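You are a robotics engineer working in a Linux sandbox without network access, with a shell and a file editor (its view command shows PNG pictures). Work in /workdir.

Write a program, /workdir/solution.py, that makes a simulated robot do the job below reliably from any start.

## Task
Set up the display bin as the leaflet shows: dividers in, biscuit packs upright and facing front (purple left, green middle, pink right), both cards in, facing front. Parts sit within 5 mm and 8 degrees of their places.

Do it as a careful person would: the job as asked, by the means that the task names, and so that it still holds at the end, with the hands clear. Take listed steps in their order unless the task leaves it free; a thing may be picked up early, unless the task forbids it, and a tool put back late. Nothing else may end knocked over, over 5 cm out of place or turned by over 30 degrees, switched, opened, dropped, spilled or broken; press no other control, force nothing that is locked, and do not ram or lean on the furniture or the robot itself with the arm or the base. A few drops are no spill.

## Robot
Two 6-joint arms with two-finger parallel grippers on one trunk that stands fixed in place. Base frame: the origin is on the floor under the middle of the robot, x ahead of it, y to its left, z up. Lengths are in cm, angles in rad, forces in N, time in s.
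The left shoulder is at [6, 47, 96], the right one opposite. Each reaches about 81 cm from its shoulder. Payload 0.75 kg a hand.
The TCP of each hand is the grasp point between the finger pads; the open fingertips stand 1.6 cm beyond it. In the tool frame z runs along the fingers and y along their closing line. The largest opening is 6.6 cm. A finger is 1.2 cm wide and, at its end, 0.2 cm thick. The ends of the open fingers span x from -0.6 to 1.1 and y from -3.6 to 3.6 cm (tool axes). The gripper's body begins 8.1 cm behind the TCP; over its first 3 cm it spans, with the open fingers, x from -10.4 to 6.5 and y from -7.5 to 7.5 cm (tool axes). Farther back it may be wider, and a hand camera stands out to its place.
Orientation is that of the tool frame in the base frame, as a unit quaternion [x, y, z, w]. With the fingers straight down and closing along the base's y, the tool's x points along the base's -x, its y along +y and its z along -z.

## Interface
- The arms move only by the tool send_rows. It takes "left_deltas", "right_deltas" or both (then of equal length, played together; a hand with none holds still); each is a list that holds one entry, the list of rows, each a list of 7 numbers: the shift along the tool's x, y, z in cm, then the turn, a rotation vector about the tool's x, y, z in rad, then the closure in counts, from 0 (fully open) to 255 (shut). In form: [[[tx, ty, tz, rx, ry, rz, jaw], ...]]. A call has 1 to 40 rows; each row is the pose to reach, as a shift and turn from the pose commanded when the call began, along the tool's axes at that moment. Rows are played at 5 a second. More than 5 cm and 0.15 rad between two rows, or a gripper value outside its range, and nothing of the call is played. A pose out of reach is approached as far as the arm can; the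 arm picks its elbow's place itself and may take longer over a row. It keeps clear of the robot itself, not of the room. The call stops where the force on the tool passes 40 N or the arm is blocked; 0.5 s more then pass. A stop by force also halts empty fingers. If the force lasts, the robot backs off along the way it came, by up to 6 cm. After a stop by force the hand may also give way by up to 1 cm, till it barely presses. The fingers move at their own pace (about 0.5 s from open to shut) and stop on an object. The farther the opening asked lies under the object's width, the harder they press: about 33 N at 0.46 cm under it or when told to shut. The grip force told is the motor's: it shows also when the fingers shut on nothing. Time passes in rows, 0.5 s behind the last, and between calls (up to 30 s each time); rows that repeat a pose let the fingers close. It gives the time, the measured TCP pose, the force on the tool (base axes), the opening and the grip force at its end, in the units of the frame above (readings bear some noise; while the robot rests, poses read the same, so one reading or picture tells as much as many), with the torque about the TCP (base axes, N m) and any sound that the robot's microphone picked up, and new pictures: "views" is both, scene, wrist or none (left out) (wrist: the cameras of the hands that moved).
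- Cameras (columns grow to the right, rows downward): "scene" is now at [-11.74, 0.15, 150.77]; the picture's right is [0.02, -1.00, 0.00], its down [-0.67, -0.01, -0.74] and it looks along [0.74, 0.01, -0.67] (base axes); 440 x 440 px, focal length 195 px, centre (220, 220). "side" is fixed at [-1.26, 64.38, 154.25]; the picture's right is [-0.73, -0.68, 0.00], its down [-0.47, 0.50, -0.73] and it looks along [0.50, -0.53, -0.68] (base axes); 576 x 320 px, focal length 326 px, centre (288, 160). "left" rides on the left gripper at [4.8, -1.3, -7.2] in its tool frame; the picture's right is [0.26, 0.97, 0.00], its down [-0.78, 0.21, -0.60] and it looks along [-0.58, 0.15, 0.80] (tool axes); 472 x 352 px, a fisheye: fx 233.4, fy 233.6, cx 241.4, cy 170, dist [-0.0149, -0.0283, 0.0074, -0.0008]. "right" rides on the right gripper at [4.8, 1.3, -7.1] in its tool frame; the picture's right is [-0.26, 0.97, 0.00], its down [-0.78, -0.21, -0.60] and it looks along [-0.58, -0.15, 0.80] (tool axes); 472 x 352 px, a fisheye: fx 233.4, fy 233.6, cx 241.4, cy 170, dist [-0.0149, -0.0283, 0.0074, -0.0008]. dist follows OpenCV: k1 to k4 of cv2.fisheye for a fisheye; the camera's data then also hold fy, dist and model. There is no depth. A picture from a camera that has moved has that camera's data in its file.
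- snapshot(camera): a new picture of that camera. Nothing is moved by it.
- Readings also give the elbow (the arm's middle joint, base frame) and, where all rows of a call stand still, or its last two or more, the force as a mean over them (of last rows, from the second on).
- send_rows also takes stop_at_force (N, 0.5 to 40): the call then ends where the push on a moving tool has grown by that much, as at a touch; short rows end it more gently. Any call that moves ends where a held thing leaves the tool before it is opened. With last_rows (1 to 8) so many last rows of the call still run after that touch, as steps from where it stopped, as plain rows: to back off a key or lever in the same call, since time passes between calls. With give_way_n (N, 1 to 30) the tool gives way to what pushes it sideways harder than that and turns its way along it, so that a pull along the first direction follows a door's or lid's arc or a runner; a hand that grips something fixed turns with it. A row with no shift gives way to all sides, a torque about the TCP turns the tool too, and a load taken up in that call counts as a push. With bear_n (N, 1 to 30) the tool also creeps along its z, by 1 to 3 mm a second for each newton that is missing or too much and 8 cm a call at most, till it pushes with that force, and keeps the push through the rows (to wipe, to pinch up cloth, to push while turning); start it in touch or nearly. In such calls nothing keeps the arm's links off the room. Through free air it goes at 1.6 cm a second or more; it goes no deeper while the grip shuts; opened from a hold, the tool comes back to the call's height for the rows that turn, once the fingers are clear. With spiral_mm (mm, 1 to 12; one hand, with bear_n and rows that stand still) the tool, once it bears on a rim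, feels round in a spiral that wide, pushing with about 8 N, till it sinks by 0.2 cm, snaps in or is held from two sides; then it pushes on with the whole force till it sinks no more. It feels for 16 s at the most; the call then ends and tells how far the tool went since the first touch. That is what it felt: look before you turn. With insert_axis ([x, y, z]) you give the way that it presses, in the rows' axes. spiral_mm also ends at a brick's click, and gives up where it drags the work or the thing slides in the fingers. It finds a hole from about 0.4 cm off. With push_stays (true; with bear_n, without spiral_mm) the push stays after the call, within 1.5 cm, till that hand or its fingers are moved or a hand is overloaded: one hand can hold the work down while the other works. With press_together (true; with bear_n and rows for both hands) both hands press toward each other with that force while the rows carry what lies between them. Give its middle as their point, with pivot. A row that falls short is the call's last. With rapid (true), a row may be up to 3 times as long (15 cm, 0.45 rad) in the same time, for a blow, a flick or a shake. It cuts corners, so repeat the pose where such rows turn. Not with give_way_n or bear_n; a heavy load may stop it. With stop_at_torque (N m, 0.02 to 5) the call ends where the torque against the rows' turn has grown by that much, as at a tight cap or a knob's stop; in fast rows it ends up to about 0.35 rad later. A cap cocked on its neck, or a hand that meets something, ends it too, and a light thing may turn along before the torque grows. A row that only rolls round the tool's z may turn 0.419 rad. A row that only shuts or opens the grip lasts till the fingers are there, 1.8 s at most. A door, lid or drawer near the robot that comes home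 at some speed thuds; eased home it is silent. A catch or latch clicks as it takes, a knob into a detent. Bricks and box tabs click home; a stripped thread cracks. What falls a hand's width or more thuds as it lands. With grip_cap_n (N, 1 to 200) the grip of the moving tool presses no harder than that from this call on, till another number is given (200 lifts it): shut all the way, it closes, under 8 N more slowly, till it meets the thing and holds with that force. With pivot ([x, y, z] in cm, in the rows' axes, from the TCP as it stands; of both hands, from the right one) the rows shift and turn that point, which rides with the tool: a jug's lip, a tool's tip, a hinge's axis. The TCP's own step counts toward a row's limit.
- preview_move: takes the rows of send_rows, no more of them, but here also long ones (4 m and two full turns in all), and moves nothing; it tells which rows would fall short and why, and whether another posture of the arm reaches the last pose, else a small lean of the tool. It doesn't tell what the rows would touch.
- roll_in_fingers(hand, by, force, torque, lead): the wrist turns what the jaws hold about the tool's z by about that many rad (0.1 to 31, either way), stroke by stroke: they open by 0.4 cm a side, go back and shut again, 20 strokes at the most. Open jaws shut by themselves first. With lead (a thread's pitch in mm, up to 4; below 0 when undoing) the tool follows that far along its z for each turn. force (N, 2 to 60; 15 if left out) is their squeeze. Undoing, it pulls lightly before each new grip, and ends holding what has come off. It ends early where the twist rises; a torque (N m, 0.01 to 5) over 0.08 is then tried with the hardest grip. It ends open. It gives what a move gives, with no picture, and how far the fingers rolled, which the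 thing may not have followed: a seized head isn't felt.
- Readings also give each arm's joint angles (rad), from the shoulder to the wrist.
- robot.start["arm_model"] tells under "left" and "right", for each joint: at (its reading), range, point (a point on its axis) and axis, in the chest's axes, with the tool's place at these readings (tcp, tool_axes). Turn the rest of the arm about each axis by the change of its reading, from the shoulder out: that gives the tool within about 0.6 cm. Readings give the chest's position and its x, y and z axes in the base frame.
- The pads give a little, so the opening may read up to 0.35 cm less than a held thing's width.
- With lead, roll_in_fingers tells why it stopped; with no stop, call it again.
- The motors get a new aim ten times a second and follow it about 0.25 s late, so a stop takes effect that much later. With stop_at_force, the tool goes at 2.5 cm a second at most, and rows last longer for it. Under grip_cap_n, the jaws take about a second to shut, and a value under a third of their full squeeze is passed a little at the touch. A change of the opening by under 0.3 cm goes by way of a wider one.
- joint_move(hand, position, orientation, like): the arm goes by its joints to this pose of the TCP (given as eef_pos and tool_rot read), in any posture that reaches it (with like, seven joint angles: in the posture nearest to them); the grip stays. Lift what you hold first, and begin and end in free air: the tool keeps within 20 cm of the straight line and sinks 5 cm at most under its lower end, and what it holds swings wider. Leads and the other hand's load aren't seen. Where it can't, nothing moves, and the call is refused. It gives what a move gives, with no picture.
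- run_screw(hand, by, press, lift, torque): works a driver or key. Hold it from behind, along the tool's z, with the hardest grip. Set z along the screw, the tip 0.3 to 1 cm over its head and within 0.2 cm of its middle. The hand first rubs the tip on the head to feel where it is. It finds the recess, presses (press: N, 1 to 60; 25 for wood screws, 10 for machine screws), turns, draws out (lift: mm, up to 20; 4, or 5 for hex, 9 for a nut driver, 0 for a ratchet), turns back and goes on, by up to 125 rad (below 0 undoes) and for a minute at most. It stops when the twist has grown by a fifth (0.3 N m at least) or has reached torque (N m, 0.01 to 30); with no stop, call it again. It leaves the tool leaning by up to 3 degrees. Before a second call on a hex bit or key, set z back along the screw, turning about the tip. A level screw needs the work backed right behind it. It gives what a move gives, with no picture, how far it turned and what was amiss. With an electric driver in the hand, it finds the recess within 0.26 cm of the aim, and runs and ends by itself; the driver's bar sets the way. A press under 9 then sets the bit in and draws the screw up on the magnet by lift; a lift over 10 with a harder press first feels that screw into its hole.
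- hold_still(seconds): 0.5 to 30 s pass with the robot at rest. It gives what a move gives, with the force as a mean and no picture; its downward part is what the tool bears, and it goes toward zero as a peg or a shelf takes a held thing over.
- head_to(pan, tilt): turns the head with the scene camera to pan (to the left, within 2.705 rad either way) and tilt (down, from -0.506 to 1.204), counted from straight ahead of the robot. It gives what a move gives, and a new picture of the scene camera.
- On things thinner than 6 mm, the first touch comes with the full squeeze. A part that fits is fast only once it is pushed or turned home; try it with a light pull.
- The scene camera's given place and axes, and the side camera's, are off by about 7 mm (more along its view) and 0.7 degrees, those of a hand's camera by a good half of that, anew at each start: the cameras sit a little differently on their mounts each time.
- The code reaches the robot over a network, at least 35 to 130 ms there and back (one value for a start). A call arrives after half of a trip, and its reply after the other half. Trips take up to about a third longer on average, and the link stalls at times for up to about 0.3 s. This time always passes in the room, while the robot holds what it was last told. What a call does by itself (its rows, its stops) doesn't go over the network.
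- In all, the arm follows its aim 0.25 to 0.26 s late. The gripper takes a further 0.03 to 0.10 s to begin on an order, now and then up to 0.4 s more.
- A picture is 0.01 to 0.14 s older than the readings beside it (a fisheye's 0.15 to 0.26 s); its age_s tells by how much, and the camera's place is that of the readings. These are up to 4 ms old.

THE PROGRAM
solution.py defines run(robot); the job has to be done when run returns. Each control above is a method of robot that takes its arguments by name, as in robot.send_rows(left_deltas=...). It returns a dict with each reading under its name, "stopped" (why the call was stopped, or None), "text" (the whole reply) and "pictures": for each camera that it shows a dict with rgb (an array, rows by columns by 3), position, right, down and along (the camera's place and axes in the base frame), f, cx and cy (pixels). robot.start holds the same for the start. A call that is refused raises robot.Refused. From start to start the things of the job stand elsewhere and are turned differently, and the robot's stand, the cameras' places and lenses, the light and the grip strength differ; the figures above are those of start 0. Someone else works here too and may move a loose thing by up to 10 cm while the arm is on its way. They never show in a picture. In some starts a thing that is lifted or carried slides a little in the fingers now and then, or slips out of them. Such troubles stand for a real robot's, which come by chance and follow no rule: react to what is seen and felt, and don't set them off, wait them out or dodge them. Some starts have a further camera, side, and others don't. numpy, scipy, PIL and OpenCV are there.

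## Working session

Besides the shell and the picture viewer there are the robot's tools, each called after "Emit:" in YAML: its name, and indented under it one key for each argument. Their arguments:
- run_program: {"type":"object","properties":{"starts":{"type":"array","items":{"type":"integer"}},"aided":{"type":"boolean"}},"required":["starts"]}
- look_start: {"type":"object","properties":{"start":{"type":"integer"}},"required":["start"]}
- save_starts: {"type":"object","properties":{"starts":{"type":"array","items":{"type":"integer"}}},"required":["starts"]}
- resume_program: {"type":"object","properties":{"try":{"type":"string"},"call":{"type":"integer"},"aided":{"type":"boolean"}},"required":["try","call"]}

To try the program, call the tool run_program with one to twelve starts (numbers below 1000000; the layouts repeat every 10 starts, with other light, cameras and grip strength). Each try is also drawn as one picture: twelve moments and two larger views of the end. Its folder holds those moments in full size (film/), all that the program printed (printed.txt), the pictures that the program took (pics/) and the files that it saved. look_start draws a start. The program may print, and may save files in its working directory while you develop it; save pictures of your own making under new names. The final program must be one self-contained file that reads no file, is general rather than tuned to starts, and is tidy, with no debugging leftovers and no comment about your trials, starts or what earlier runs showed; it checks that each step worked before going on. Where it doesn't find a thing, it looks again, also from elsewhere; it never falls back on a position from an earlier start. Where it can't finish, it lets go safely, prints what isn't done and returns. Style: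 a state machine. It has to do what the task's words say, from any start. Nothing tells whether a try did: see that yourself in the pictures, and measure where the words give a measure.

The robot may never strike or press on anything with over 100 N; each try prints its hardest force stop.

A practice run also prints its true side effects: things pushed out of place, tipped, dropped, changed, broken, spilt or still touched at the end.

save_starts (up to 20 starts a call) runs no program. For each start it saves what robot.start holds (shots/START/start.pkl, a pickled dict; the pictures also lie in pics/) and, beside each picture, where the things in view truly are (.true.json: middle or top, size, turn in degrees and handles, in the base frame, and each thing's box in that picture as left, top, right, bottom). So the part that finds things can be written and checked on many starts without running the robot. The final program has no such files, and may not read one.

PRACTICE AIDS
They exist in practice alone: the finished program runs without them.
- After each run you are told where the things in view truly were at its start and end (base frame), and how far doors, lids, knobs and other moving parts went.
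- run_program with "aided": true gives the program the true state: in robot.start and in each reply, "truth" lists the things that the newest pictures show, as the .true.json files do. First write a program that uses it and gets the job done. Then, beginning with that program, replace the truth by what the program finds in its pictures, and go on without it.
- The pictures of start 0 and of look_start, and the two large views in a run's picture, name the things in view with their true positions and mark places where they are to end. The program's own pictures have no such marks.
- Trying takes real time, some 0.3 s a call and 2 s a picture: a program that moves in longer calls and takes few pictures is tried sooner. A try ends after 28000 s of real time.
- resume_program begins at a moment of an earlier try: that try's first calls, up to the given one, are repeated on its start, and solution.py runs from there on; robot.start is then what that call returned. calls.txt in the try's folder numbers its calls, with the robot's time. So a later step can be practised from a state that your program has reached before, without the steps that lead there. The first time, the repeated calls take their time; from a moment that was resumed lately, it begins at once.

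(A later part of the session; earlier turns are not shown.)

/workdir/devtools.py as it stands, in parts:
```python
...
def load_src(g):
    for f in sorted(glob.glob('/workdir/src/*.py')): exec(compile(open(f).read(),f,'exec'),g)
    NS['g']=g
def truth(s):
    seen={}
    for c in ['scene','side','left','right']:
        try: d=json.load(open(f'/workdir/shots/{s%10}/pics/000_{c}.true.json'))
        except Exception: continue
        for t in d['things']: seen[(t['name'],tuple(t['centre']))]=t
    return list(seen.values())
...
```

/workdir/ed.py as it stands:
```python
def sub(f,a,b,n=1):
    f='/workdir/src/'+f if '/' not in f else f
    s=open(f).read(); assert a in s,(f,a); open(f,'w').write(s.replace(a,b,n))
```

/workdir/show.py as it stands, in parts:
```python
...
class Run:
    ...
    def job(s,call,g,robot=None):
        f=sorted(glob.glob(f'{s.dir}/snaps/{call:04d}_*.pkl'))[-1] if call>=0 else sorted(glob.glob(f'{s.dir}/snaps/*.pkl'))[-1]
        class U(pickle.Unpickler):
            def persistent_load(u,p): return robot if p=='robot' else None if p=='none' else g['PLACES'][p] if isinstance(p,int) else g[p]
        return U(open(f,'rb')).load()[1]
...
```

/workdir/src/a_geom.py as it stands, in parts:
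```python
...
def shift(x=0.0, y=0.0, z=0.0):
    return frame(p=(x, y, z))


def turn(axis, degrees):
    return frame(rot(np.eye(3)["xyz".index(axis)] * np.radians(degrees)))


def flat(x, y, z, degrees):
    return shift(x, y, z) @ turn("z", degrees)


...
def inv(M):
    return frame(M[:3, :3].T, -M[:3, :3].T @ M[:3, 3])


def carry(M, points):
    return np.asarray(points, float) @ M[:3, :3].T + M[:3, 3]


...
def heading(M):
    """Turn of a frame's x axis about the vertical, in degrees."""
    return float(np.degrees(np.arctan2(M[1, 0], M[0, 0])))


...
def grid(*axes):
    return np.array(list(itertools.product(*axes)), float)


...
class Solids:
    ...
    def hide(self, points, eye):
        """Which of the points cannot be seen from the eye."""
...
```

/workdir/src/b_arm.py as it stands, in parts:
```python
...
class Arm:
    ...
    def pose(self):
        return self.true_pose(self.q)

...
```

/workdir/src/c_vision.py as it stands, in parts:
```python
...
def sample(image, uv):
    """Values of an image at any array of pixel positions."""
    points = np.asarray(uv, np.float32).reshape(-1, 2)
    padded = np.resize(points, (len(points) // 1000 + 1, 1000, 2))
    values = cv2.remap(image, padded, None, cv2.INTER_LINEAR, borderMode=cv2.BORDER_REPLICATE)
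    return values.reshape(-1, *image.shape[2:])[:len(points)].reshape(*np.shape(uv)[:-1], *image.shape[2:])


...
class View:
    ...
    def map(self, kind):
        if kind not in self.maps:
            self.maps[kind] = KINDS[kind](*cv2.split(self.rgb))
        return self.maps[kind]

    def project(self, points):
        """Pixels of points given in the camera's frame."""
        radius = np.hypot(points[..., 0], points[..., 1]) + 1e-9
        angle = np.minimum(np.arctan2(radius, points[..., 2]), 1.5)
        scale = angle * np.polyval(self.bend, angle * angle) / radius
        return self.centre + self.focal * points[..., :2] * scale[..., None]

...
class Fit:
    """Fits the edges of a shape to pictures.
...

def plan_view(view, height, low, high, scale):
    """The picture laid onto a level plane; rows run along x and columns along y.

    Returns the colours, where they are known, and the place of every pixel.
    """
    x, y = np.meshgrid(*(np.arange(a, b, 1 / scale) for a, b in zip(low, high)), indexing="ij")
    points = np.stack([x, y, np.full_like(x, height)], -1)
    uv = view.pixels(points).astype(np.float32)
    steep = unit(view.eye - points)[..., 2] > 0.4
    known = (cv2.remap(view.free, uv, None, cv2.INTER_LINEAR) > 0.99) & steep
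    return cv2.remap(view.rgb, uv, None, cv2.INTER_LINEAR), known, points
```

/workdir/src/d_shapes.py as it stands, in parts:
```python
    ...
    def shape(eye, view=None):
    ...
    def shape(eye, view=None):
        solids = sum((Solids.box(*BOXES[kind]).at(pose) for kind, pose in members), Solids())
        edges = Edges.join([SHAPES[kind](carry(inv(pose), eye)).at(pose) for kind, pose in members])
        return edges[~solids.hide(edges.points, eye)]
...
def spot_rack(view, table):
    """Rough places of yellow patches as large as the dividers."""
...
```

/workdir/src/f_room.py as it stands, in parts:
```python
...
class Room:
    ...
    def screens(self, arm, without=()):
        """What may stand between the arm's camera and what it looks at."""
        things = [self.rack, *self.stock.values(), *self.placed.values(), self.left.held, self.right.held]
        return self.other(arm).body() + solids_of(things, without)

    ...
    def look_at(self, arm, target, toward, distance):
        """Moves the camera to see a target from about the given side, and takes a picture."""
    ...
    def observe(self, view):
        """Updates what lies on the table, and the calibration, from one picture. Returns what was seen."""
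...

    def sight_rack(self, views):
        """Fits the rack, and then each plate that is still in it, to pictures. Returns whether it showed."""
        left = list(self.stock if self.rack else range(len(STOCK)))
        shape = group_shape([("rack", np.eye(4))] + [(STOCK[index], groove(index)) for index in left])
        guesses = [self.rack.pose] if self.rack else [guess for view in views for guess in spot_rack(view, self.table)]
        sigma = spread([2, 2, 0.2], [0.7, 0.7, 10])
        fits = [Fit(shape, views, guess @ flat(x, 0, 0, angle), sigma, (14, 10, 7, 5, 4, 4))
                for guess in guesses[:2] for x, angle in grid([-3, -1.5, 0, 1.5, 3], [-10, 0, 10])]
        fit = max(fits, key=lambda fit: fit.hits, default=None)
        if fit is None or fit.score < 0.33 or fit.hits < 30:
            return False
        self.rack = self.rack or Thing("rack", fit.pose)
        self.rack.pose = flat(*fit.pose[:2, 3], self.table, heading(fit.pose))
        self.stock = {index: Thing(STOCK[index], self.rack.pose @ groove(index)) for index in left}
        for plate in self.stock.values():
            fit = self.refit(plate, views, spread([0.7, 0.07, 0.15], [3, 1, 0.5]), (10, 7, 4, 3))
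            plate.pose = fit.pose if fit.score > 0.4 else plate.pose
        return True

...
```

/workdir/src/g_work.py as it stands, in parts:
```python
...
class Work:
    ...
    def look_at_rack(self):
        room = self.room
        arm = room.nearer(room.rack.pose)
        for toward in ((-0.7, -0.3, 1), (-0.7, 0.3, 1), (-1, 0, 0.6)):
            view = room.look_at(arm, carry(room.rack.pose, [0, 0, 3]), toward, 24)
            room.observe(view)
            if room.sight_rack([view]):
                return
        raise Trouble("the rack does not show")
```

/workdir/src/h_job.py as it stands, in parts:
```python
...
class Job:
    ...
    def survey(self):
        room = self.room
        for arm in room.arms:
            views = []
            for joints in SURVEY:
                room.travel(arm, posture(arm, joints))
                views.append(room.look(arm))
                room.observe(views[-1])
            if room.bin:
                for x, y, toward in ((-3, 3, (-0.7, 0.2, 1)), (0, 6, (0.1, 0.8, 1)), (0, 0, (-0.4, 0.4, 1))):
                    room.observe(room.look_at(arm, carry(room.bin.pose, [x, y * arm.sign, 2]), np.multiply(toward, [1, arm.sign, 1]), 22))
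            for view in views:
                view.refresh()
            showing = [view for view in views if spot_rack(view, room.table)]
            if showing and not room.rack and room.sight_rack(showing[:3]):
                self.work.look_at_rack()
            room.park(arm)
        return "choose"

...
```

View /workdir/v/a.png

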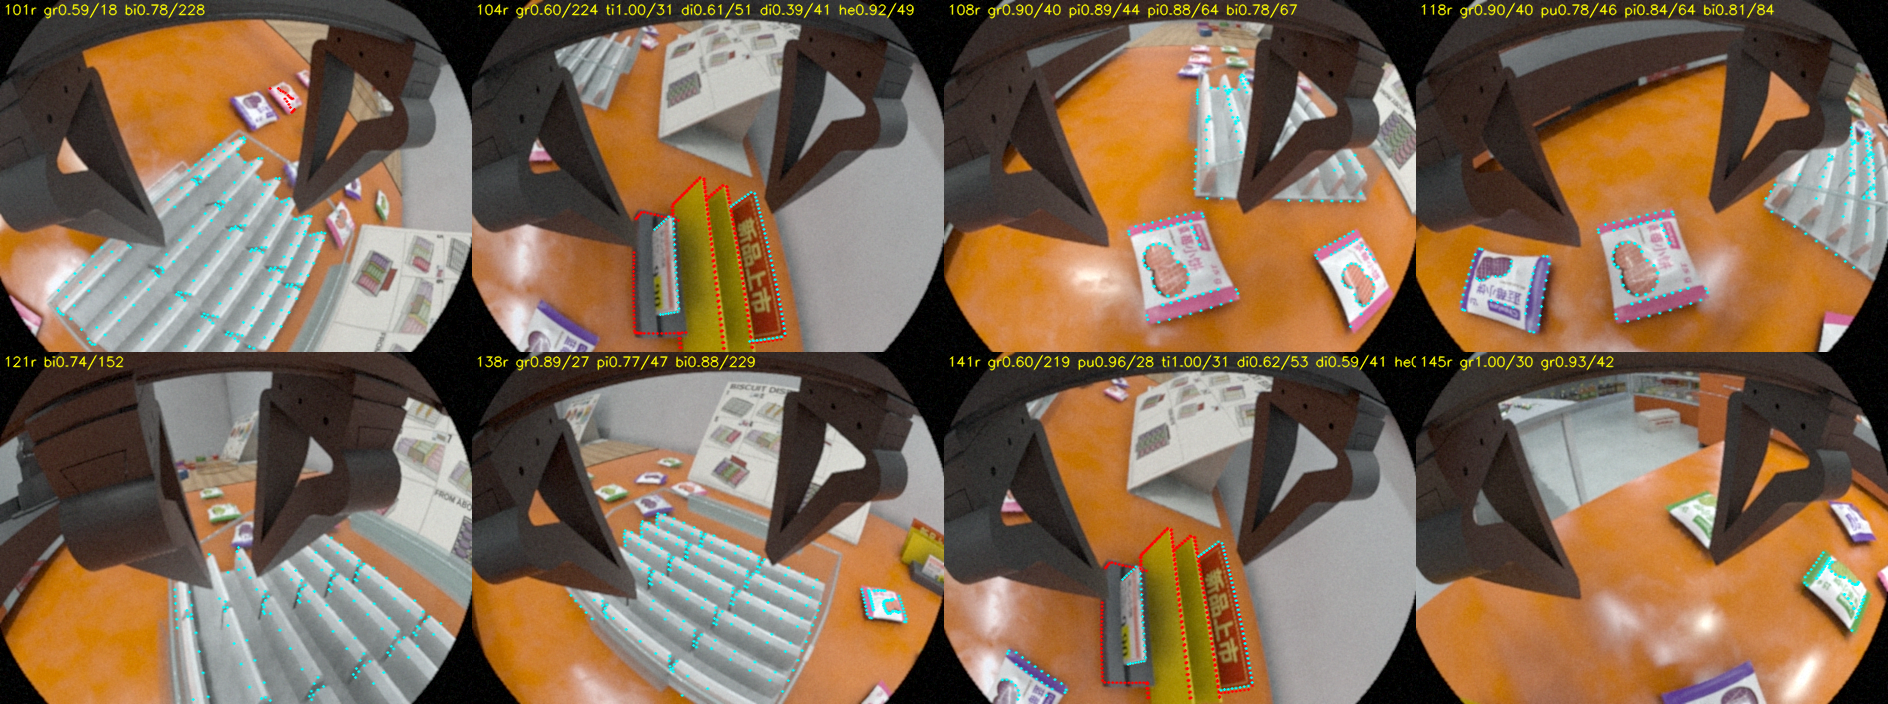

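View /workdir/v/b.png

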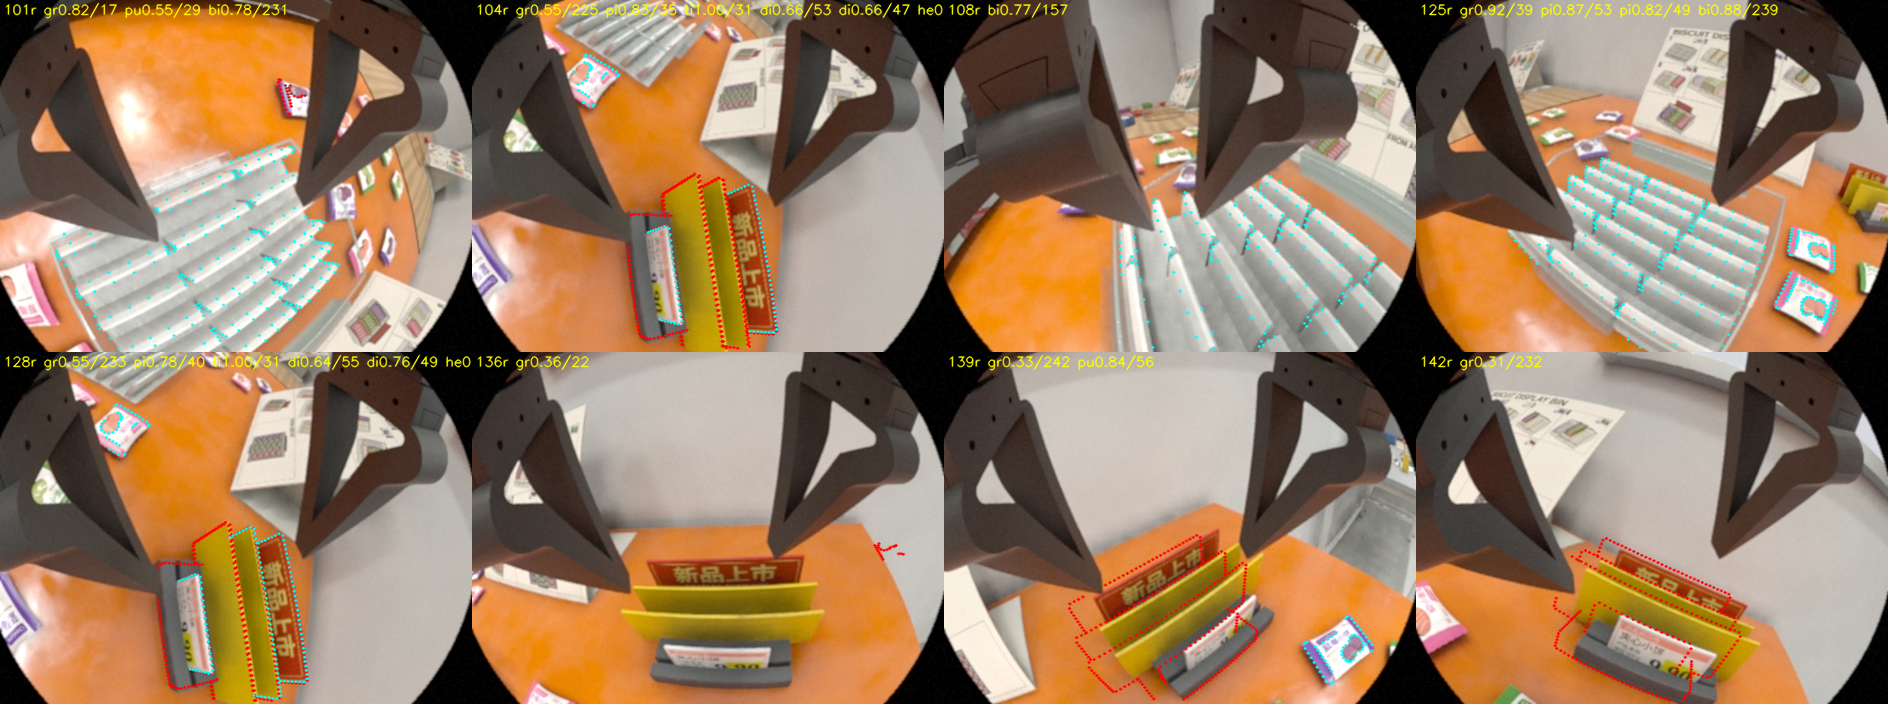

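```bash
cd /workdir; python - <<'E'
from ed import sub
sub('c_vision.py','''def plan_view(''','''def seek(shape, views, guess, moves, width, screens=None):
    """The three best of many moves of a guess, judged by the contrast this far to both sides of the shape's edges."""
    scores = np.zeros(len(moves))
    for view in views:
        edges = shape(carry(inv(guess), view.eye), view)
        if screens is not None:
            edges = edges[~screens.hide(carry(guess, edges.points), view.eye)]
        to_camera = (inv(view.pose) @ guess @ moves).astype(np.float32)
        for kind in set(edges.kinds):
            some = edges[edges.kinds == kind]
            sides = np.array([some.points + width * some.inward, some.points - width * some.inward], np.float32)
            uv = view.project(sides[:, None] @ to_camera[:, :3, :3].transpose(0, 2, 1) + to_camera[:, None, :3, 3])
            inside, outside = sample(view.map(kind), uv)
            scores += (np.clip(inside - outside, -0.1, 0.4) * sample(view.free, uv).min(0)).sum(1)
    return guess @ moves[np.argsort(-scores)[:3]]


def slides(cm, step, degrees):
    """Shifts along x and y, and turns about z, that cover a range."""
    count, turns = round(cm / step), round(degrees / (6 * step))
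    shifts = np.tile(np.eye(4), ((2 * count + 1) ** 2, 1, 1))
    shifts[:, :2, 3] = grid(*[np.arange(-count, count + 1) * step] * 2)
    return np.concatenate([shifts @ turn("z", 6 * step * i) for i in range(-turns, turns + 1)])


def plan_view(''')
sub('f_room.py','''    def sight_rack(self, views):''','''    def sight_rack(self, views, cm):''')
sub('f_room.py','''        fits = [Fit(shape, views, guess @ flat(x, 0, 0, angle), sigma, (14, 10, 7, 5, 4, 4))
                for guess in guesses[:2] for x, angle in grid([-3, -1.5, 0, 1.5, 3], [-10, 0, 10])]
''','''        fits = [Fit(shape, views, start, sigma, (10, 7, 5, 4, 4))
                for guess in guesses[:2] for start in seek(shape, views, guess, slides(cm, 1.0, 24), 0.8)]
''')
sub('g_work.py','''        for toward in ((-0.7, -0.3, 1), (-0.7, 0.3, 1), (-1, 0, 0.6)):
            view = room.look_at(arm, carry(room.rack.pose, [0, 0, 3]), toward, 24)
            room.observe(view)
            if room.sight_rack([view]):''','''        for toward, distance, cm in (((-1, -0.2, 0.9), 24, 5), ((-0.7, 0.3, 1), 32, 12), ((-0.7, -0.3, 1), 32, 12)):
            view = room.look_at(arm, carry(room.rack.pose, [0, 0, 3]), toward, distance)
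            room.observe(view)
            if room.sight_rack([view], cm):''')
sub('h_job.py','room.sight_rack(showing[:3])','room.sight_rack(showing[:3], 5)')
E
cat > t12.py <<'E'
from show import *
import time
load_src(globals())
r=Run('018_start2'); job=r.job(142,globals()); room=job.room; P=room.rack.pose
for n in (136,139,142):
  for cm,off in ((5,0),(12,7)):
    v=r.view(n,globals(),room.right); room.rack.pose=P@shift(off,-off); t=time.time()
    nf=[]; fi=Fit.__init__
    def f2(s,*a,**k): fi(s,*a,**k); nf.append('%.2f/%d'%(s.score,s.count))
    Fit.__init__=f2
    print(n,room.sight_rack([v],cm),room.rack.pose[:2,3],heading(room.rack.pose),nf,'%.2f s'%(time.time()-t)); Fit.__init__=fi
    print('   ',[p.pose[:3,3] for p in room.stock.values()])
for s in (0,2,3,4,5,6,7,8,9):
    r=Run(f'010_start{s}'); job=r.job(-1,globals()); room=job.room; room.rack=None
    V=[r.view(n,globals(),room.right) for n,v in r.views.items() if v['side']=='right' and v['width']>6.4]
    V=[v for v in V if spot_rack(v,room.table)]; nf=[]; Fit.__init__=f2
    ok=room.sight_rack(V[:3],5); Fit.__init__=fi; T=[t for t in truth(s) if 'divider' in t['name']]
    print(s,len(V),ok,room.rack and (room.rack.pose[:2,3],round(heading(room.rack.pose))),np.mean([t['centre'] for t in T],0),T[0]['yaw']+90,nf)
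E
python t12.py
```

```text
136 True [ 69.74 -36.68] 2.6253327195664755 ['0.49/253', '0.50/253', '0.46/253', '1.00/31', '0.39/68', '0.88/49', '0.24/42'] 0.16 s
    [array([ 65.19, -36.89,  77.15]), array([ 68.24, -36.75,  77.74]), array([ 71.2 , -36.61,  77.73]), array([ 74.24, -36.48,  78.39])]
136 True [ 69.74 -36.68] 2.6253327195664755 ['0.49/253', '0.50/253', '0.49/253', '1.00/31', '0.39/68', '0.88/49', '0.24/42'] 0.34 s
    [array([ 65.19, -36.89,  77.15]), array([ 68.24, -36.75,  77.74]), array([ 71.2 , -36.61,  77.73]), array([ 74.24, -36.48,  78.39])]
139 True [ 69.75 -36.71] 2.230857973505383 ['0.56/240', '0.55/240', '0.56/240', '1.00/31', '0.39/62', '0.90/50', '0.22/46'] 0.14 s
    [array([ 65.22, -36.87,  77.15]), array([ 68.25, -36.77,  77.74]), array([ 71.19, -36.63,  77.73]), array([ 74.25, -36.53,  78.39])]
139 True [ 69.75 -36.71] 2.2410948942571296 ['0.56/240', '0.55/240', '0.56/240', '1.00/31', '0.39/62', '0.90/50', '0.22/46'] 0.30 s
    [array([ 65.22, -36.87,  77.15]), array([ 68.25, -36.76,  77.74]), array([ 71.2 , -36.63,  77.73]), array([ 74.25, -36.53,  78.39])]
142 True [ 69.6  -36.47] 0.14016534428646144 ['0.48/229', '0.43/232', '0.43/232', '1.00/31', '0.34/67', '0.74/40', '0.23/42'] 0.12 s
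    [array([ 65.11, -36.8 ,  77.15]), array([ 68.1 , -36.48,  77.74]), array([ 71.1 , -36.49,  77.74]), array([ 74.1 , -36.46,  78.39])]
142 True [ 69.6  -36.47] 0.14016534428646144 ['0.48/229', '0.43/232', '0.43/232', '1.00/31', '0.34/67', '0.74/40', '0.23/42'] 0.22 s
    [array([ 65.11, -36.8 ,  77.15]), array([ 68.1 , -36.48,  77.74]), array([ 71.1 , -36.49,  77.74]), array([ 74.1 , -36.46,  78.39])]
0 4 True (array([ 73.65, -36.03]), 0) [ 73.9 -35.4  77.6] 0.0 ['0.54/669', '0.54/669', '0.55/669', '0.55/669', '0.55/669', '0.54/668', '1.00/74', '0.77/172', '0.87/151', '0.97/123']
2 5 True (array([ 75.07, -34.75]), 27) [ 75.45 -34.    77.6 ] 28.0 ['0.60/644', '0.58/643', '0.60/644', '0.60/644', '0.59/643', '0.60/643', '1.00/65', '0.79/164', '0.87/150', '0.92/144']
3 2 True (array([ 66.34, -35.74]), -15) [ 67.15 -35.45  77.6 ] -14.0 ['0.19/434', '0.12/476', '0.11/494', '0.55/345', '0.55/345', '0.55/345', '0.94/31', '0.88/97', '0.97/78', '1.00/72']
4 3 True (array([ 67.65, -37.23]), 7) [ 67.6  -37.35  77.6 ] 6.0 ['0.61/589', '0.62/589', '0.60/589', '0.62/589', '0.62/589', '0.62/589', '1.00/62', '0.88/169', '0.89/144', '0.99/92']
5 3 True (array([ 67.12, -35.41]), -7) [ 67.2 -36.5  77.6] -8.0 ['0.19/490', '0.24/472', '0.20/470', '0.55/512', '0.54/511', '0.55/512', '1.00/62', '0.90/162', '0.98/80', '1.00/77']
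6 3 True (array([ 72.96, -36.24]), 31) [ 72.6 -36.7  77.6] 31.0 ['0.62/596', '0.62/597', '0.62/595', '0.62/597', '0.62/597', '0.62/597', '0.97/62', '0.69/144', '0.99/141', '0.99/133']
7 3 True (array([ 76.39, -31.51]), -32) [ 76.9 -32.2  77.6] -31.0 ['0.69/568', '0.70/568', '0.68/569', '0.68/568', '0.69/568', '0.69/569', '1.00/84', '0.89/153', '0.69/106', '0.93/73']
8 4 True (array([ 75.  , -35.39]), -20) [ 74.7  -35.35  77.6 ] -19.0 ['0.56/657', '0.56/657', '0.56/658', '0.56/658', '0.55/657', '0.57/658', '1.00/72', '0.73/162', '0.82/140', '0.99/127']
9 1 True (array([ 68.16, -40.85]), 14) [ 68.45 -40.7   77.6 ] 15.0 ['0.70/190', '0.70/190', '0.70/190', '1.00/31', '0.96/53', '0.40/30', '0.61/18']
```

```bash
cd /workdir; ls; ls src; wc -l src/*; cat build.py
```

```text
an1.py
an10.py
an2.py
an3.py
an4.py
an5.py
an6.py
an7.py
an8.py
an9.py
ba.py
ba2.py
ba3.pkl
ba3.py
base_explore.py
build.py
cover.py
cover2.py
devtail.py
devtools.py
dv.py
ed.py
edge0.py
exp1.py
exp_a.py
exp_b.py
exp_c.py
exp_d.py
exp_lib.py
fake.py
finger.pkl
fitfinger.py
hyst.pkl
layouts.pkl
mont.py
pics
runs
shots
show.py
solution.py
src
start0
t1.py
t10.py
t11.py
t12.py
t2.py
t3.py
t4.py
t5.py
t6.py
t7.py
t8.py
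t9.py
up.py
v
a_geom.py
b_arm.py
c_vision.py
d_shapes.py
e_world.py
f_room.py
g_work.py
h_job.py
  148 src/a_geom.py
  239 src/b_arm.py
  211 src/c_vision.py
  264 src/d_shapes.py
  146 src/e_world.py
  244 src/f_room.py
  340 src/g_work.py
  250 src/h_job.py
 1842 total
"""build.py [final] [resume=RUN:CALL] [exp=FILE] [stop=EXPR] [quiet]"""
import sys, glob
from devtools import source
opt=dict((a.split('=',1)+[1])[:2] for a in sys.argv[1:]); s=source()
if 'final' not in opt:
    res=None
    if 'resume' in opt:
        r,c=opt['resume'].split(':'); res=sorted(glob.glob(f'/workdir/runs/{r}*/snaps/{int(c):04d}_*.pkl'))[-1]; print(res)
    s+=f'\nRESUME={res!r}\nSTOP={opt.get("stop")!r}\nVERBOSE={"quiet" not in opt}\n'+open('/workdir/devtail.py').read()
    if 'exp' in opt: s+='\n'+open(opt['exp']).read()
compile(s,'solution.py','exec'); open('/workdir/solution.py','w').write(s); print(len(s.split('\n')),'lines')
```

```bash
cd /workdir; cat src/a_geom.py src/b_arm.py
```

```text
"""Sets up the biscuit display bin: dividers, fifteen packs, price ticket and header card.

Lengths are in cm. Poses are 4x4 matrices in the base frame. A part's own frame has x along
its length, y toward its top edge and z out of its face.
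"""
import itertools

import cv2
import numpy as np
from scipy.spatial import ConvexHull
from scipy.spatial.transform import Rotation


class Trouble(Exception):
    """A step did not work out."""


# ---------------------------------------------------------------- frames


def rot(vector):
    return cv2.Rodrigues(np.asarray(vector, float))[0]


def rotvec(R):
    return Rotation.from_matrix(R).as_rotvec()


def frame(R=None, p=None):
    M = np.eye(4)
    if R is not None:
        M[:3, :3] = R
    if p is not None:
        M[:3, 3] = p
    return M


def shift(x=0.0, y=0.0, z=0.0):
    return frame(p=(x, y, z))


def turn(axis, degrees):
    return frame(rot(np.eye(3)["xyz".index(axis)] * np.radians(degrees)))


def flat(x, y, z, degrees):
    return shift(x, y, z) @ turn("z", degrees)


def raised(pose, cm):
    return shift(z=cm) @ pose


def inv(M):
    return frame(M[:3, :3].T, -M[:3, :3].T @ M[:3, 3])


def carry(M, points):
    return np.asarray(points, float) @ M[:3, :3].T + M[:3, 3]


def from_six(v):
    return frame(rot(v[3:6]), v[:3])


def to_six(M):
    return np.r_[M[:3, 3], rotvec(M[:3, :3])]


def blend(A, B, part):
    return A @ from_six(to_six(inv(A) @ B) * part)


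def apart(A, B):
    """Distance in cm and angle in degrees between two poses."""
    step = to_six(inv(A) @ B)
    return np.linalg.norm(step[:3]), np.degrees(np.linalg.norm(step[3:]))


def unit(v):
    v = np.asarray(v, float)
    return v / (np.linalg.norm(v, axis=-1, keepdims=True) + 1e-12)


def heading(M):
    """Turn of a frame's x axis about the vertical, in degrees."""
    return float(np.degrees(np.arctan2(M[1, 0], M[0, 0])))


def wrap(degrees):
    return (degrees + 180.0) % 360.0 - 180.0


def spread(cm, degrees):
    """Six standard deviations from those of the shifts and those of the turns."""
    return np.r_[np.broadcast_to(cm, 3), np.radians(np.broadcast_to(degrees, 3))]


def grid(*axes):
    return np.array(list(itertools.product(*axes)), float)


def skin(low, high, spacing):
    """Points all over the faces of a box."""
    points = grid(*(np.linspace(a, b, int((b - a) / spacing) + 2) for a, b in zip(low, high)))
    return points[(np.isclose(points, low) | np.isclose(points, high)).any(1)]


class Solids:
    """A set of convex solids, each the points with normal . point <= offset for eight planes."""

    def __init__(self, normals=None, offsets=None):
        self.normals = np.zeros((0, 8, 3)) if normals is None else np.asarray(normals, float)
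        self.offsets = np.zeros((0, 8)) if offsets is None else np.asarray(offsets, float)

    @staticmethod
    def box(low, high, bevels=()):
        """A box, with up to two more planes given as (normal, point)."""
        planes = [(n, high) for n in np.eye(3)] + [(-n, low) for n in np.eye(3)] + [(unit(n), p) for n, p in bevels]
        planes += planes[:8 - len(planes)]
        return Solids([[n for n, _ in planes]], [[np.dot(n, p) for n, p in planes]])

    def __add__(self, other):
        return Solids(np.concatenate([self.normals, other.normals]), np.concatenate([self.offsets, other.offsets]))

    def at(self, pose):
        normals = self.normals @ pose[:3, :3].T
        return Solids(normals, self.offsets + normals @ pose[:3, 3])

    def heights(self, points):
        return (points @ self.normals.reshape(-1, 3).T).reshape(len(points), -1, 8) - self.offsets

    def clearance(self, points):
        """The least distance of the points from the solids; below zero inside one."""
        return self.heights(points).max(2).min() if len(self.offsets) else np.inf

    def hide(self, points, eye):
        """Which of the points cannot be seen from the eye."""
        if not len(self.offsets) or not len(points):
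            return np.zeros(len(points), bool)
        near = self.heights(points) + 0.04
        slope = self.heights(eye[None]) + 0.04 - near
        crossing = -near / np.where(np.abs(slope) < 1e-9, 1e-9, slope)
        enter = np.where(slope < -1e-9, crossing, 0).max(2).clip(0)
        leave = np.where(slope >= -1e-9, crossing, 1).min(2).clip(None, 1)
        return (enter < leave).any(1)


# ---------------------------------------------------------------- arms

UPPER_ARM, FOREARM, HAND, CRANK = 30.594, 30.0, 19.97, np.arctan(0.2)
LOWEST = np.array([-2.9, -1.2, 0.45, -2.7, 0.3, -2.95])
HIGHEST = np.array([2.9, 1.17, 2.7, 2.7, 2.1, 2.95])
WIDEST = 6.6
# How far the true arm may differ from its readings: joint zeros, joint sag, foot, hand, hand's tilt.
ERROR_SIZES = np.r_[np.radians([1.2, 0.5, 0.5, 3.0, 3.0, 3.0]), np.radians([0.3, 0.2, 0.15, 0.15]),
                    spread(0.4, 0.25), spread(0.1, 0.15), np.radians([0.3, 0.3, 0.3])]


def finger_hulls(width):
    """Corner points of the convex pieces of both fingers, in the tool frame."""
    tip = [(-0.15, 0, 1.65), (0.8, 0, 1.65), (0.8, 0.27, 1.65), (-0.15, 0.27, 1.65), (1.65, 1.95, -2.5),
           (1.65, 0.4, -2.5), (-3.0, 0.72, -6.1), (-3.0, 2.6, -6.1), (1.0, 0.72, -6.1), (1.0, 2.6, -6.1)]
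    root = [(1.6, 0.4, -2.4), (1.6, 2.0, -2.4), (2.3, 0.45, -3.7), (2.3, 2.2, -3.7), (2.45, 0.5, -4.7),
            (2.45, 2.4, -4.7), (1.5, 0.5, -7.0), (1.5, 3.0, -7.0), (-2.9, 0.7, -7.0), (-2.9, 3.0, -7.0)]
    return [(np.array(piece) + [0, width / 2, 0]) * [1, side, 1] for side in (1, -1) for piece in (tip, root)]


def finger_skin(spacing):
    """Points along the edges of a shut finger on the +y side."""
    corners = [[(-0.15, 0, 1.65), (-3.0, 0.72, -6.1)], [(-0.15, 0.27, 1.65), (-3.0, 2.6, -6.1)],
               [(0.8, 0, 1.65), (1.65, 0.4, -2.5), (2.45, 0.5, -4.7)],
               [(0.8, 0.27, 1.65), (1.65, 1.95, -2.5), (2.45, 2.4, -4.7)]]
    return np.concatenate([np.linspace(a, b, int(abs(a[2] - b[2]) / spacing) + 1)
                           for line in corners for a, b in zip(line, line[1:])])


def fingers(opening, finger=finger_skin(0.5)):
    return np.r_[finger + [0, opening / 2, 0], (finger + [0, opening / 2, 0]) * [1, -1, 1]]


FINGER_BODY = Solids.box([-3.0, 0, -7.0], [2.45, 3.0, 1.65],
                         [([-7.75, 0, 2.85], [-0.15, 0, 1.65]), ([0, 4.15, 1.68], [0, 0.27, 1.65])])
# The rail, the bracket, the motor and the camera of a hand, and the forearm.
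HAND_BOXES = (([-3.4, -7.5, -11.5], [3.2, 7.5, -6.8]), ([-10.6, -2.8, -15], [0, 2.8, -8]),
              ([-4, -4.5, -22], [4.5, 4.5, -8]), ([3, -3, -10], [6.5, 3, -6.2]))
FOREARM_BOX = ([-3.5, -4.5, -3], [3.5, 4.5, 33])
HAND_SKIN = np.concatenate([skin(*box, 3.5) for box in HAND_BOXES])
HAND_BODY = sum((Solids.box(*box) for box in HAND_BOXES), Solids())
FOREARM_SKIN = skin(*FOREARM_BOX, 4.6)


class Arm:
    """One arm: its kinematics, what is known of its errors, and its moves."""

    def __init__(self, robot, side):
        self.robot, self.side = robot, side
        self.sign = 1.0 if side == "left" else -1.0
        start = robot.start
        self.shoulder = np.add(start["arm_model"][side]["point"][1], np.round(start["chest position"], 1))
        self.error = np.zeros(len(ERROR_SIZES))
        self.aim, self.lost, self.held = None, True, None
        self.way = np.zeros(6)
        self.opening = WIDEST
        self.note(start)
        self.goal = self.q
        picture = start["pictures"][side]
        axes = Rotation.from_matrix(np.stack([picture[key] for key in ("right", "down", "along")], 1))
        self.mount = inv(self.read_pose(self.q)) @ frame(axes.as_matrix(), picture["position"])

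    def note(self, reply):
        R = Rotation.from_quat(reply[self.side + "_tool_rot"]).as_matrix()
        self.q = self.solve(frame(R, reply[self.side + "_eef_pos"]))
        self.width = reply[self.side + "_width"]
        if self.held:
            self.held.pose = self.pose @ self.held.grasp

    def links(self, q):
        """The frames of the turned shoulder, the forearm at the elbow, the wrist and the tool."""
        swung = frame(rot([0, 0, q[0]]), self.shoulder)
        elbow = swung @ frame(rot([0, q[1], 0])) @ frame(rot([0, q[2], 0]), [6.0, 0, 30.0])
        wrist = elbow @ frame(rot([0, 0, q[3]]), [0, 0, FOREARM]) @ frame(rot([0, q[4], 0]))
        return swung, elbow, wrist, wrist @ frame(rot([0, 0, q[5]]), [0, 0, HAND])

    def read_pose(self, q):
        return self.links(q)[3]

    def solve(self, pose):
        """The joint angles at which the motors read this pose."""
        x, y, z = pose[:3, 3] - HAND * pose[:3, 2] - self.shoulder
        bend = np.arccos(np.clip((x * x + y * y + z * z - UPPER_ARM ** 2 - FOREARM ** 2)
                                 / (2 * UPPER_ARM * FOREARM), -1, 1))
        swing = np.arctan2(y, x)
        lean = np.arctan2(np.hypot(x, y), z) - np.arctan2(FOREARM * np.sin(bend), UPPER_ARM + FOREARM * np.cos(bend))
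        M = (rot([0, 0, swing]) @ rot([0, lean + bend, 0])).T @ pose[:3, :3]
        return np.array([swing, lean - CRANK, bend + CRANK, np.arctan2(M[1, 2], M[0, 2]),
                         np.arccos(np.clip(M[2, 2], -1, 1)), np.arctan2(M[2, 1], -M[2, 0])])

    def loads(self, q):
        """Gravity's share on the shoulder, the elbow and the two first wrist joints."""
        swung, elbow, wrist, _ = self.links(q)
        hand = np.cross(wrist[:3, 2], [0, 0, -1.0])
        out = swung[:3, 0]
        shoulder = 0.02 * (elbow[:3, 3] - self.shoulder) @ out + 0.42 * elbow[:3, 2] @ out + 0.09 * hand @ swung[:3, 1]
        return np.array([shoulder, hand @ swung[:3, 1], hand @ elbow[:3, 2], hand @ wrist[:3, 1]])

    def true_pose(self, q, error=None):
        e = (self.error if error is None else error) * ERROR_SIZES
        sag = np.r_[0, e[6:10] * (self.loads(q) - [0.8, 0.4, 0, 0.4]), 0]
        swung, _, _, tool = self.links(q + e[:6] + sag)
        foot = frame(p=self.shoulder)
        pose = foot @ from_six(e[10:16]) @ inv(foot) @ tool @ from_six(e[16:22])
        return frame(rot(swung[:3, :3] @ e[22:25]) @ pose[:3, :3], pose[:3, 3])

    @property
    def pose(self):
        return self.true_pose(self.q)

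    def skin(self, q):
        """Points on the forearm, the hand and what it holds."""
        parts = [HAND_SKIN, fingers(self.width)]
        if self.held:
            parts.append(carry(self.held.grasp, self.held.skin))
        return np.r_[carry(self.true_pose(q), np.concatenate(parts)), carry(self.links(q)[1], FOREARM_SKIN)]

    def body(self):
        """The solids of the forearm and the hand as they stand."""
        finger = FINGER_BODY.at(shift(y=self.width / 2))
        hand = HAND_BODY + finger + finger.at(np.diag([1.0, -1, 1, 1]))
        return hand.at(self.pose) + Solids.box(*FOREARM_BOX).at(self.links(self.q)[1])

    def joints_for(self, pose, slack=0.0):
        """Joint angles that truly bring the tool to the pose, or None where it is out of reach."""
        zeros = self.error[:6] * ERROR_SIZES[:6]
        aim = pose
        for _ in range(3):
            q = self.solve(aim) - zeros
            if (q < LOWEST - slack - 0.15).any() or (q > HIGHEST + slack + 0.15).any():
                return None
            miss = pose @ inv(self.true_pose(q))
            aim = miss @ aim
        q = self.solve(aim) - zeros
        inside = (q > LOWEST - slack).all() and (q < HIGHEST + slack).all()
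        return q if inside else None

    def reserve(self, pose):
        """About how many cm the pose lies inside the arm's reach; below zero outside it."""
        q = self.solve(pose) - self.error[:6] * ERROR_SIZES[:6]
        wrist = np.linalg.norm(pose[:3, 3] - HAND * pose[:3, 2] - self.shoulder)
        return min(59.8 - wrist, 30 * (HIGHEST - q).min(), 30 * np.delete(q - LOWEST, 2).min())

    def command(self, q, way):
        """The pose to ask for so that the joints, moving the given ways, come to rest at q."""
        load = self.loads(q)
        sag = np.array([0, 1 + 25 * load[0], 5.4 + 3.6 * load[1], 9.5 * load[2], 1 + 4.6 * load[3], 0])
        friction = np.array([1.7, 2.8 + 13.7 * load[0], 7.2 + 2.1 * load[1], 2.3, 3.0, 3.3])
        asked = q + (way * friction - sag) / 1000
        asked[1] = min(asked[1], 1.215)
        asked[2] = max(asked[2], 0.3)
        return self.read_pose(asked)

    def sync(self):
        """Makes the commanded pose known again; the hand has to be in free air."""
        aim = self.command(self.q, np.zeros(6))
        quaternion = Rotation.from_matrix(aim[:3, :3]).as_quat()
        self.note(self.robot.joint_move(hand=self.side, position=aim[:3, 3].tolist(), orientation=quaternion.tolist()))
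        self.aim, self.goal, self.way, self.lost = aim, self.q, np.zeros(6), False

    def send(self, aims, **options):
        """Plays commanded poses as rows. Returns whether all were played."""
        poses = []
        for aim in aims:
            last = poses[-1] if poses else self.aim
            cm, degrees = apart(last, aim)
            count = int(max(cm / 4.6, degrees / 8.0)) + 1
            poses += [blend(last, aim, (i + 1) / count) for i in range(count)]
        jaw = 255 * (1 - self.opening / WIDEST)
        while poses:
            rows = [to_six(inv(self.aim) @ pose) for pose in poses[:40]]
            count = next((i for i, row in enumerate(rows) if np.linalg.norm(row[3:]) > 2.0), len(rows))
            rows = [[*map(float, row), float(jaw)] for row in rows[:count]]
            reply = self.robot.send_rows(**{self.side + "_deltas": [rows]}, **options)
            self.note(reply)
            self.aim, poses = poses[count - 1], poses[count:]
            if reply["stopped"] or "out of reach" in reply["text"]:
                self.aim, self.goal, self.way = self.command(self.q, np.zeros(6)), self.q, np.zeros(6)
                self.lost = True
                return False
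        return True

    def follow(self, path, **options):
        """Moves through a list of joint angles, making up for the joints' sag and friction."""
        aims = []
        for q in path:
            self.way = np.clip(self.way + (q - self.goal) / 0.002, -1, 1)
            self.goal = q
            aims.append(self.command(q, self.way))
        return self.send(aims, **options)

    def joint_path(self, q, start=None):
        start = self.goal if start is None else start
        count = int(np.max(np.abs(q - start) * [16, 16, 12, 9, 9, 8])) + 2
        parts = np.arange(1, count + 1) / count
        return [start + (q - start) * part for part in 0.5 * parts + 0.25 * (1 - np.cos(np.pi * parts))]

    def line_path(self, pose, step, start=None):
        start = self.true_pose(self.goal) if start is None else start
        cm, degrees = apart(start, pose)
        count = int(max(cm / step, degrees / (2.5 * step))) + 1
        path = [self.joints_for(blend(start, pose, (i + 1) / count), 0.04) for i in range(count)]
        if any(q is None for q in path):
            raise Trouble(f"the {self.side} hand cannot reach along its way")
        return path

    def line(self, pose, step=1.5):
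        if not self.follow(self.line_path(pose, step)):
            raise Trouble(f"the {self.side} hand was stopped")

    def haul(self, pose):
        """Goes to the pose against a steady drag, asking for as much more as the hand has lagged."""
        start = self.pose
        for part in [*np.linspace(0, 1, int(apart(start, pose)[0] / 1.5) + 2)[1:], 1]:
            lag = np.clip((self.true_pose(self.goal) - self.pose)[:3, 3], -1.5, 1.5)
            self.line(shift(*lag) @ blend(start, pose, part), 0.5)

    def miss(self, pose, points):
        """How far points that ride with the tool are from where they would be with the tool at the pose."""
        return np.linalg.norm(carry(self.pose, points) - carry(pose, points), axis=1).max()

    def settle(self, pose, tolerance, points=((0, 0, 1.0),), tries=5):
        """Corrects the hand's place by its readings."""
        q = self.joints_for(pose, 0.04)
        for _ in range(tries):
            if q is None or self.miss(pose, points) < tolerance:
                break
            left = q - self.q
            self.way = np.clip(left / 0.002, -1, 1)
            self.goal = q
            self.send([self.command(q + 0.3 * left, self.way)])
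        return self.miss(pose, points)

    def grip(self, opening, force=None):
        self.opening = opening
        self.send([self.aim], **({} if force is None else {"grip_cap_n": force}))
        return self.width
```

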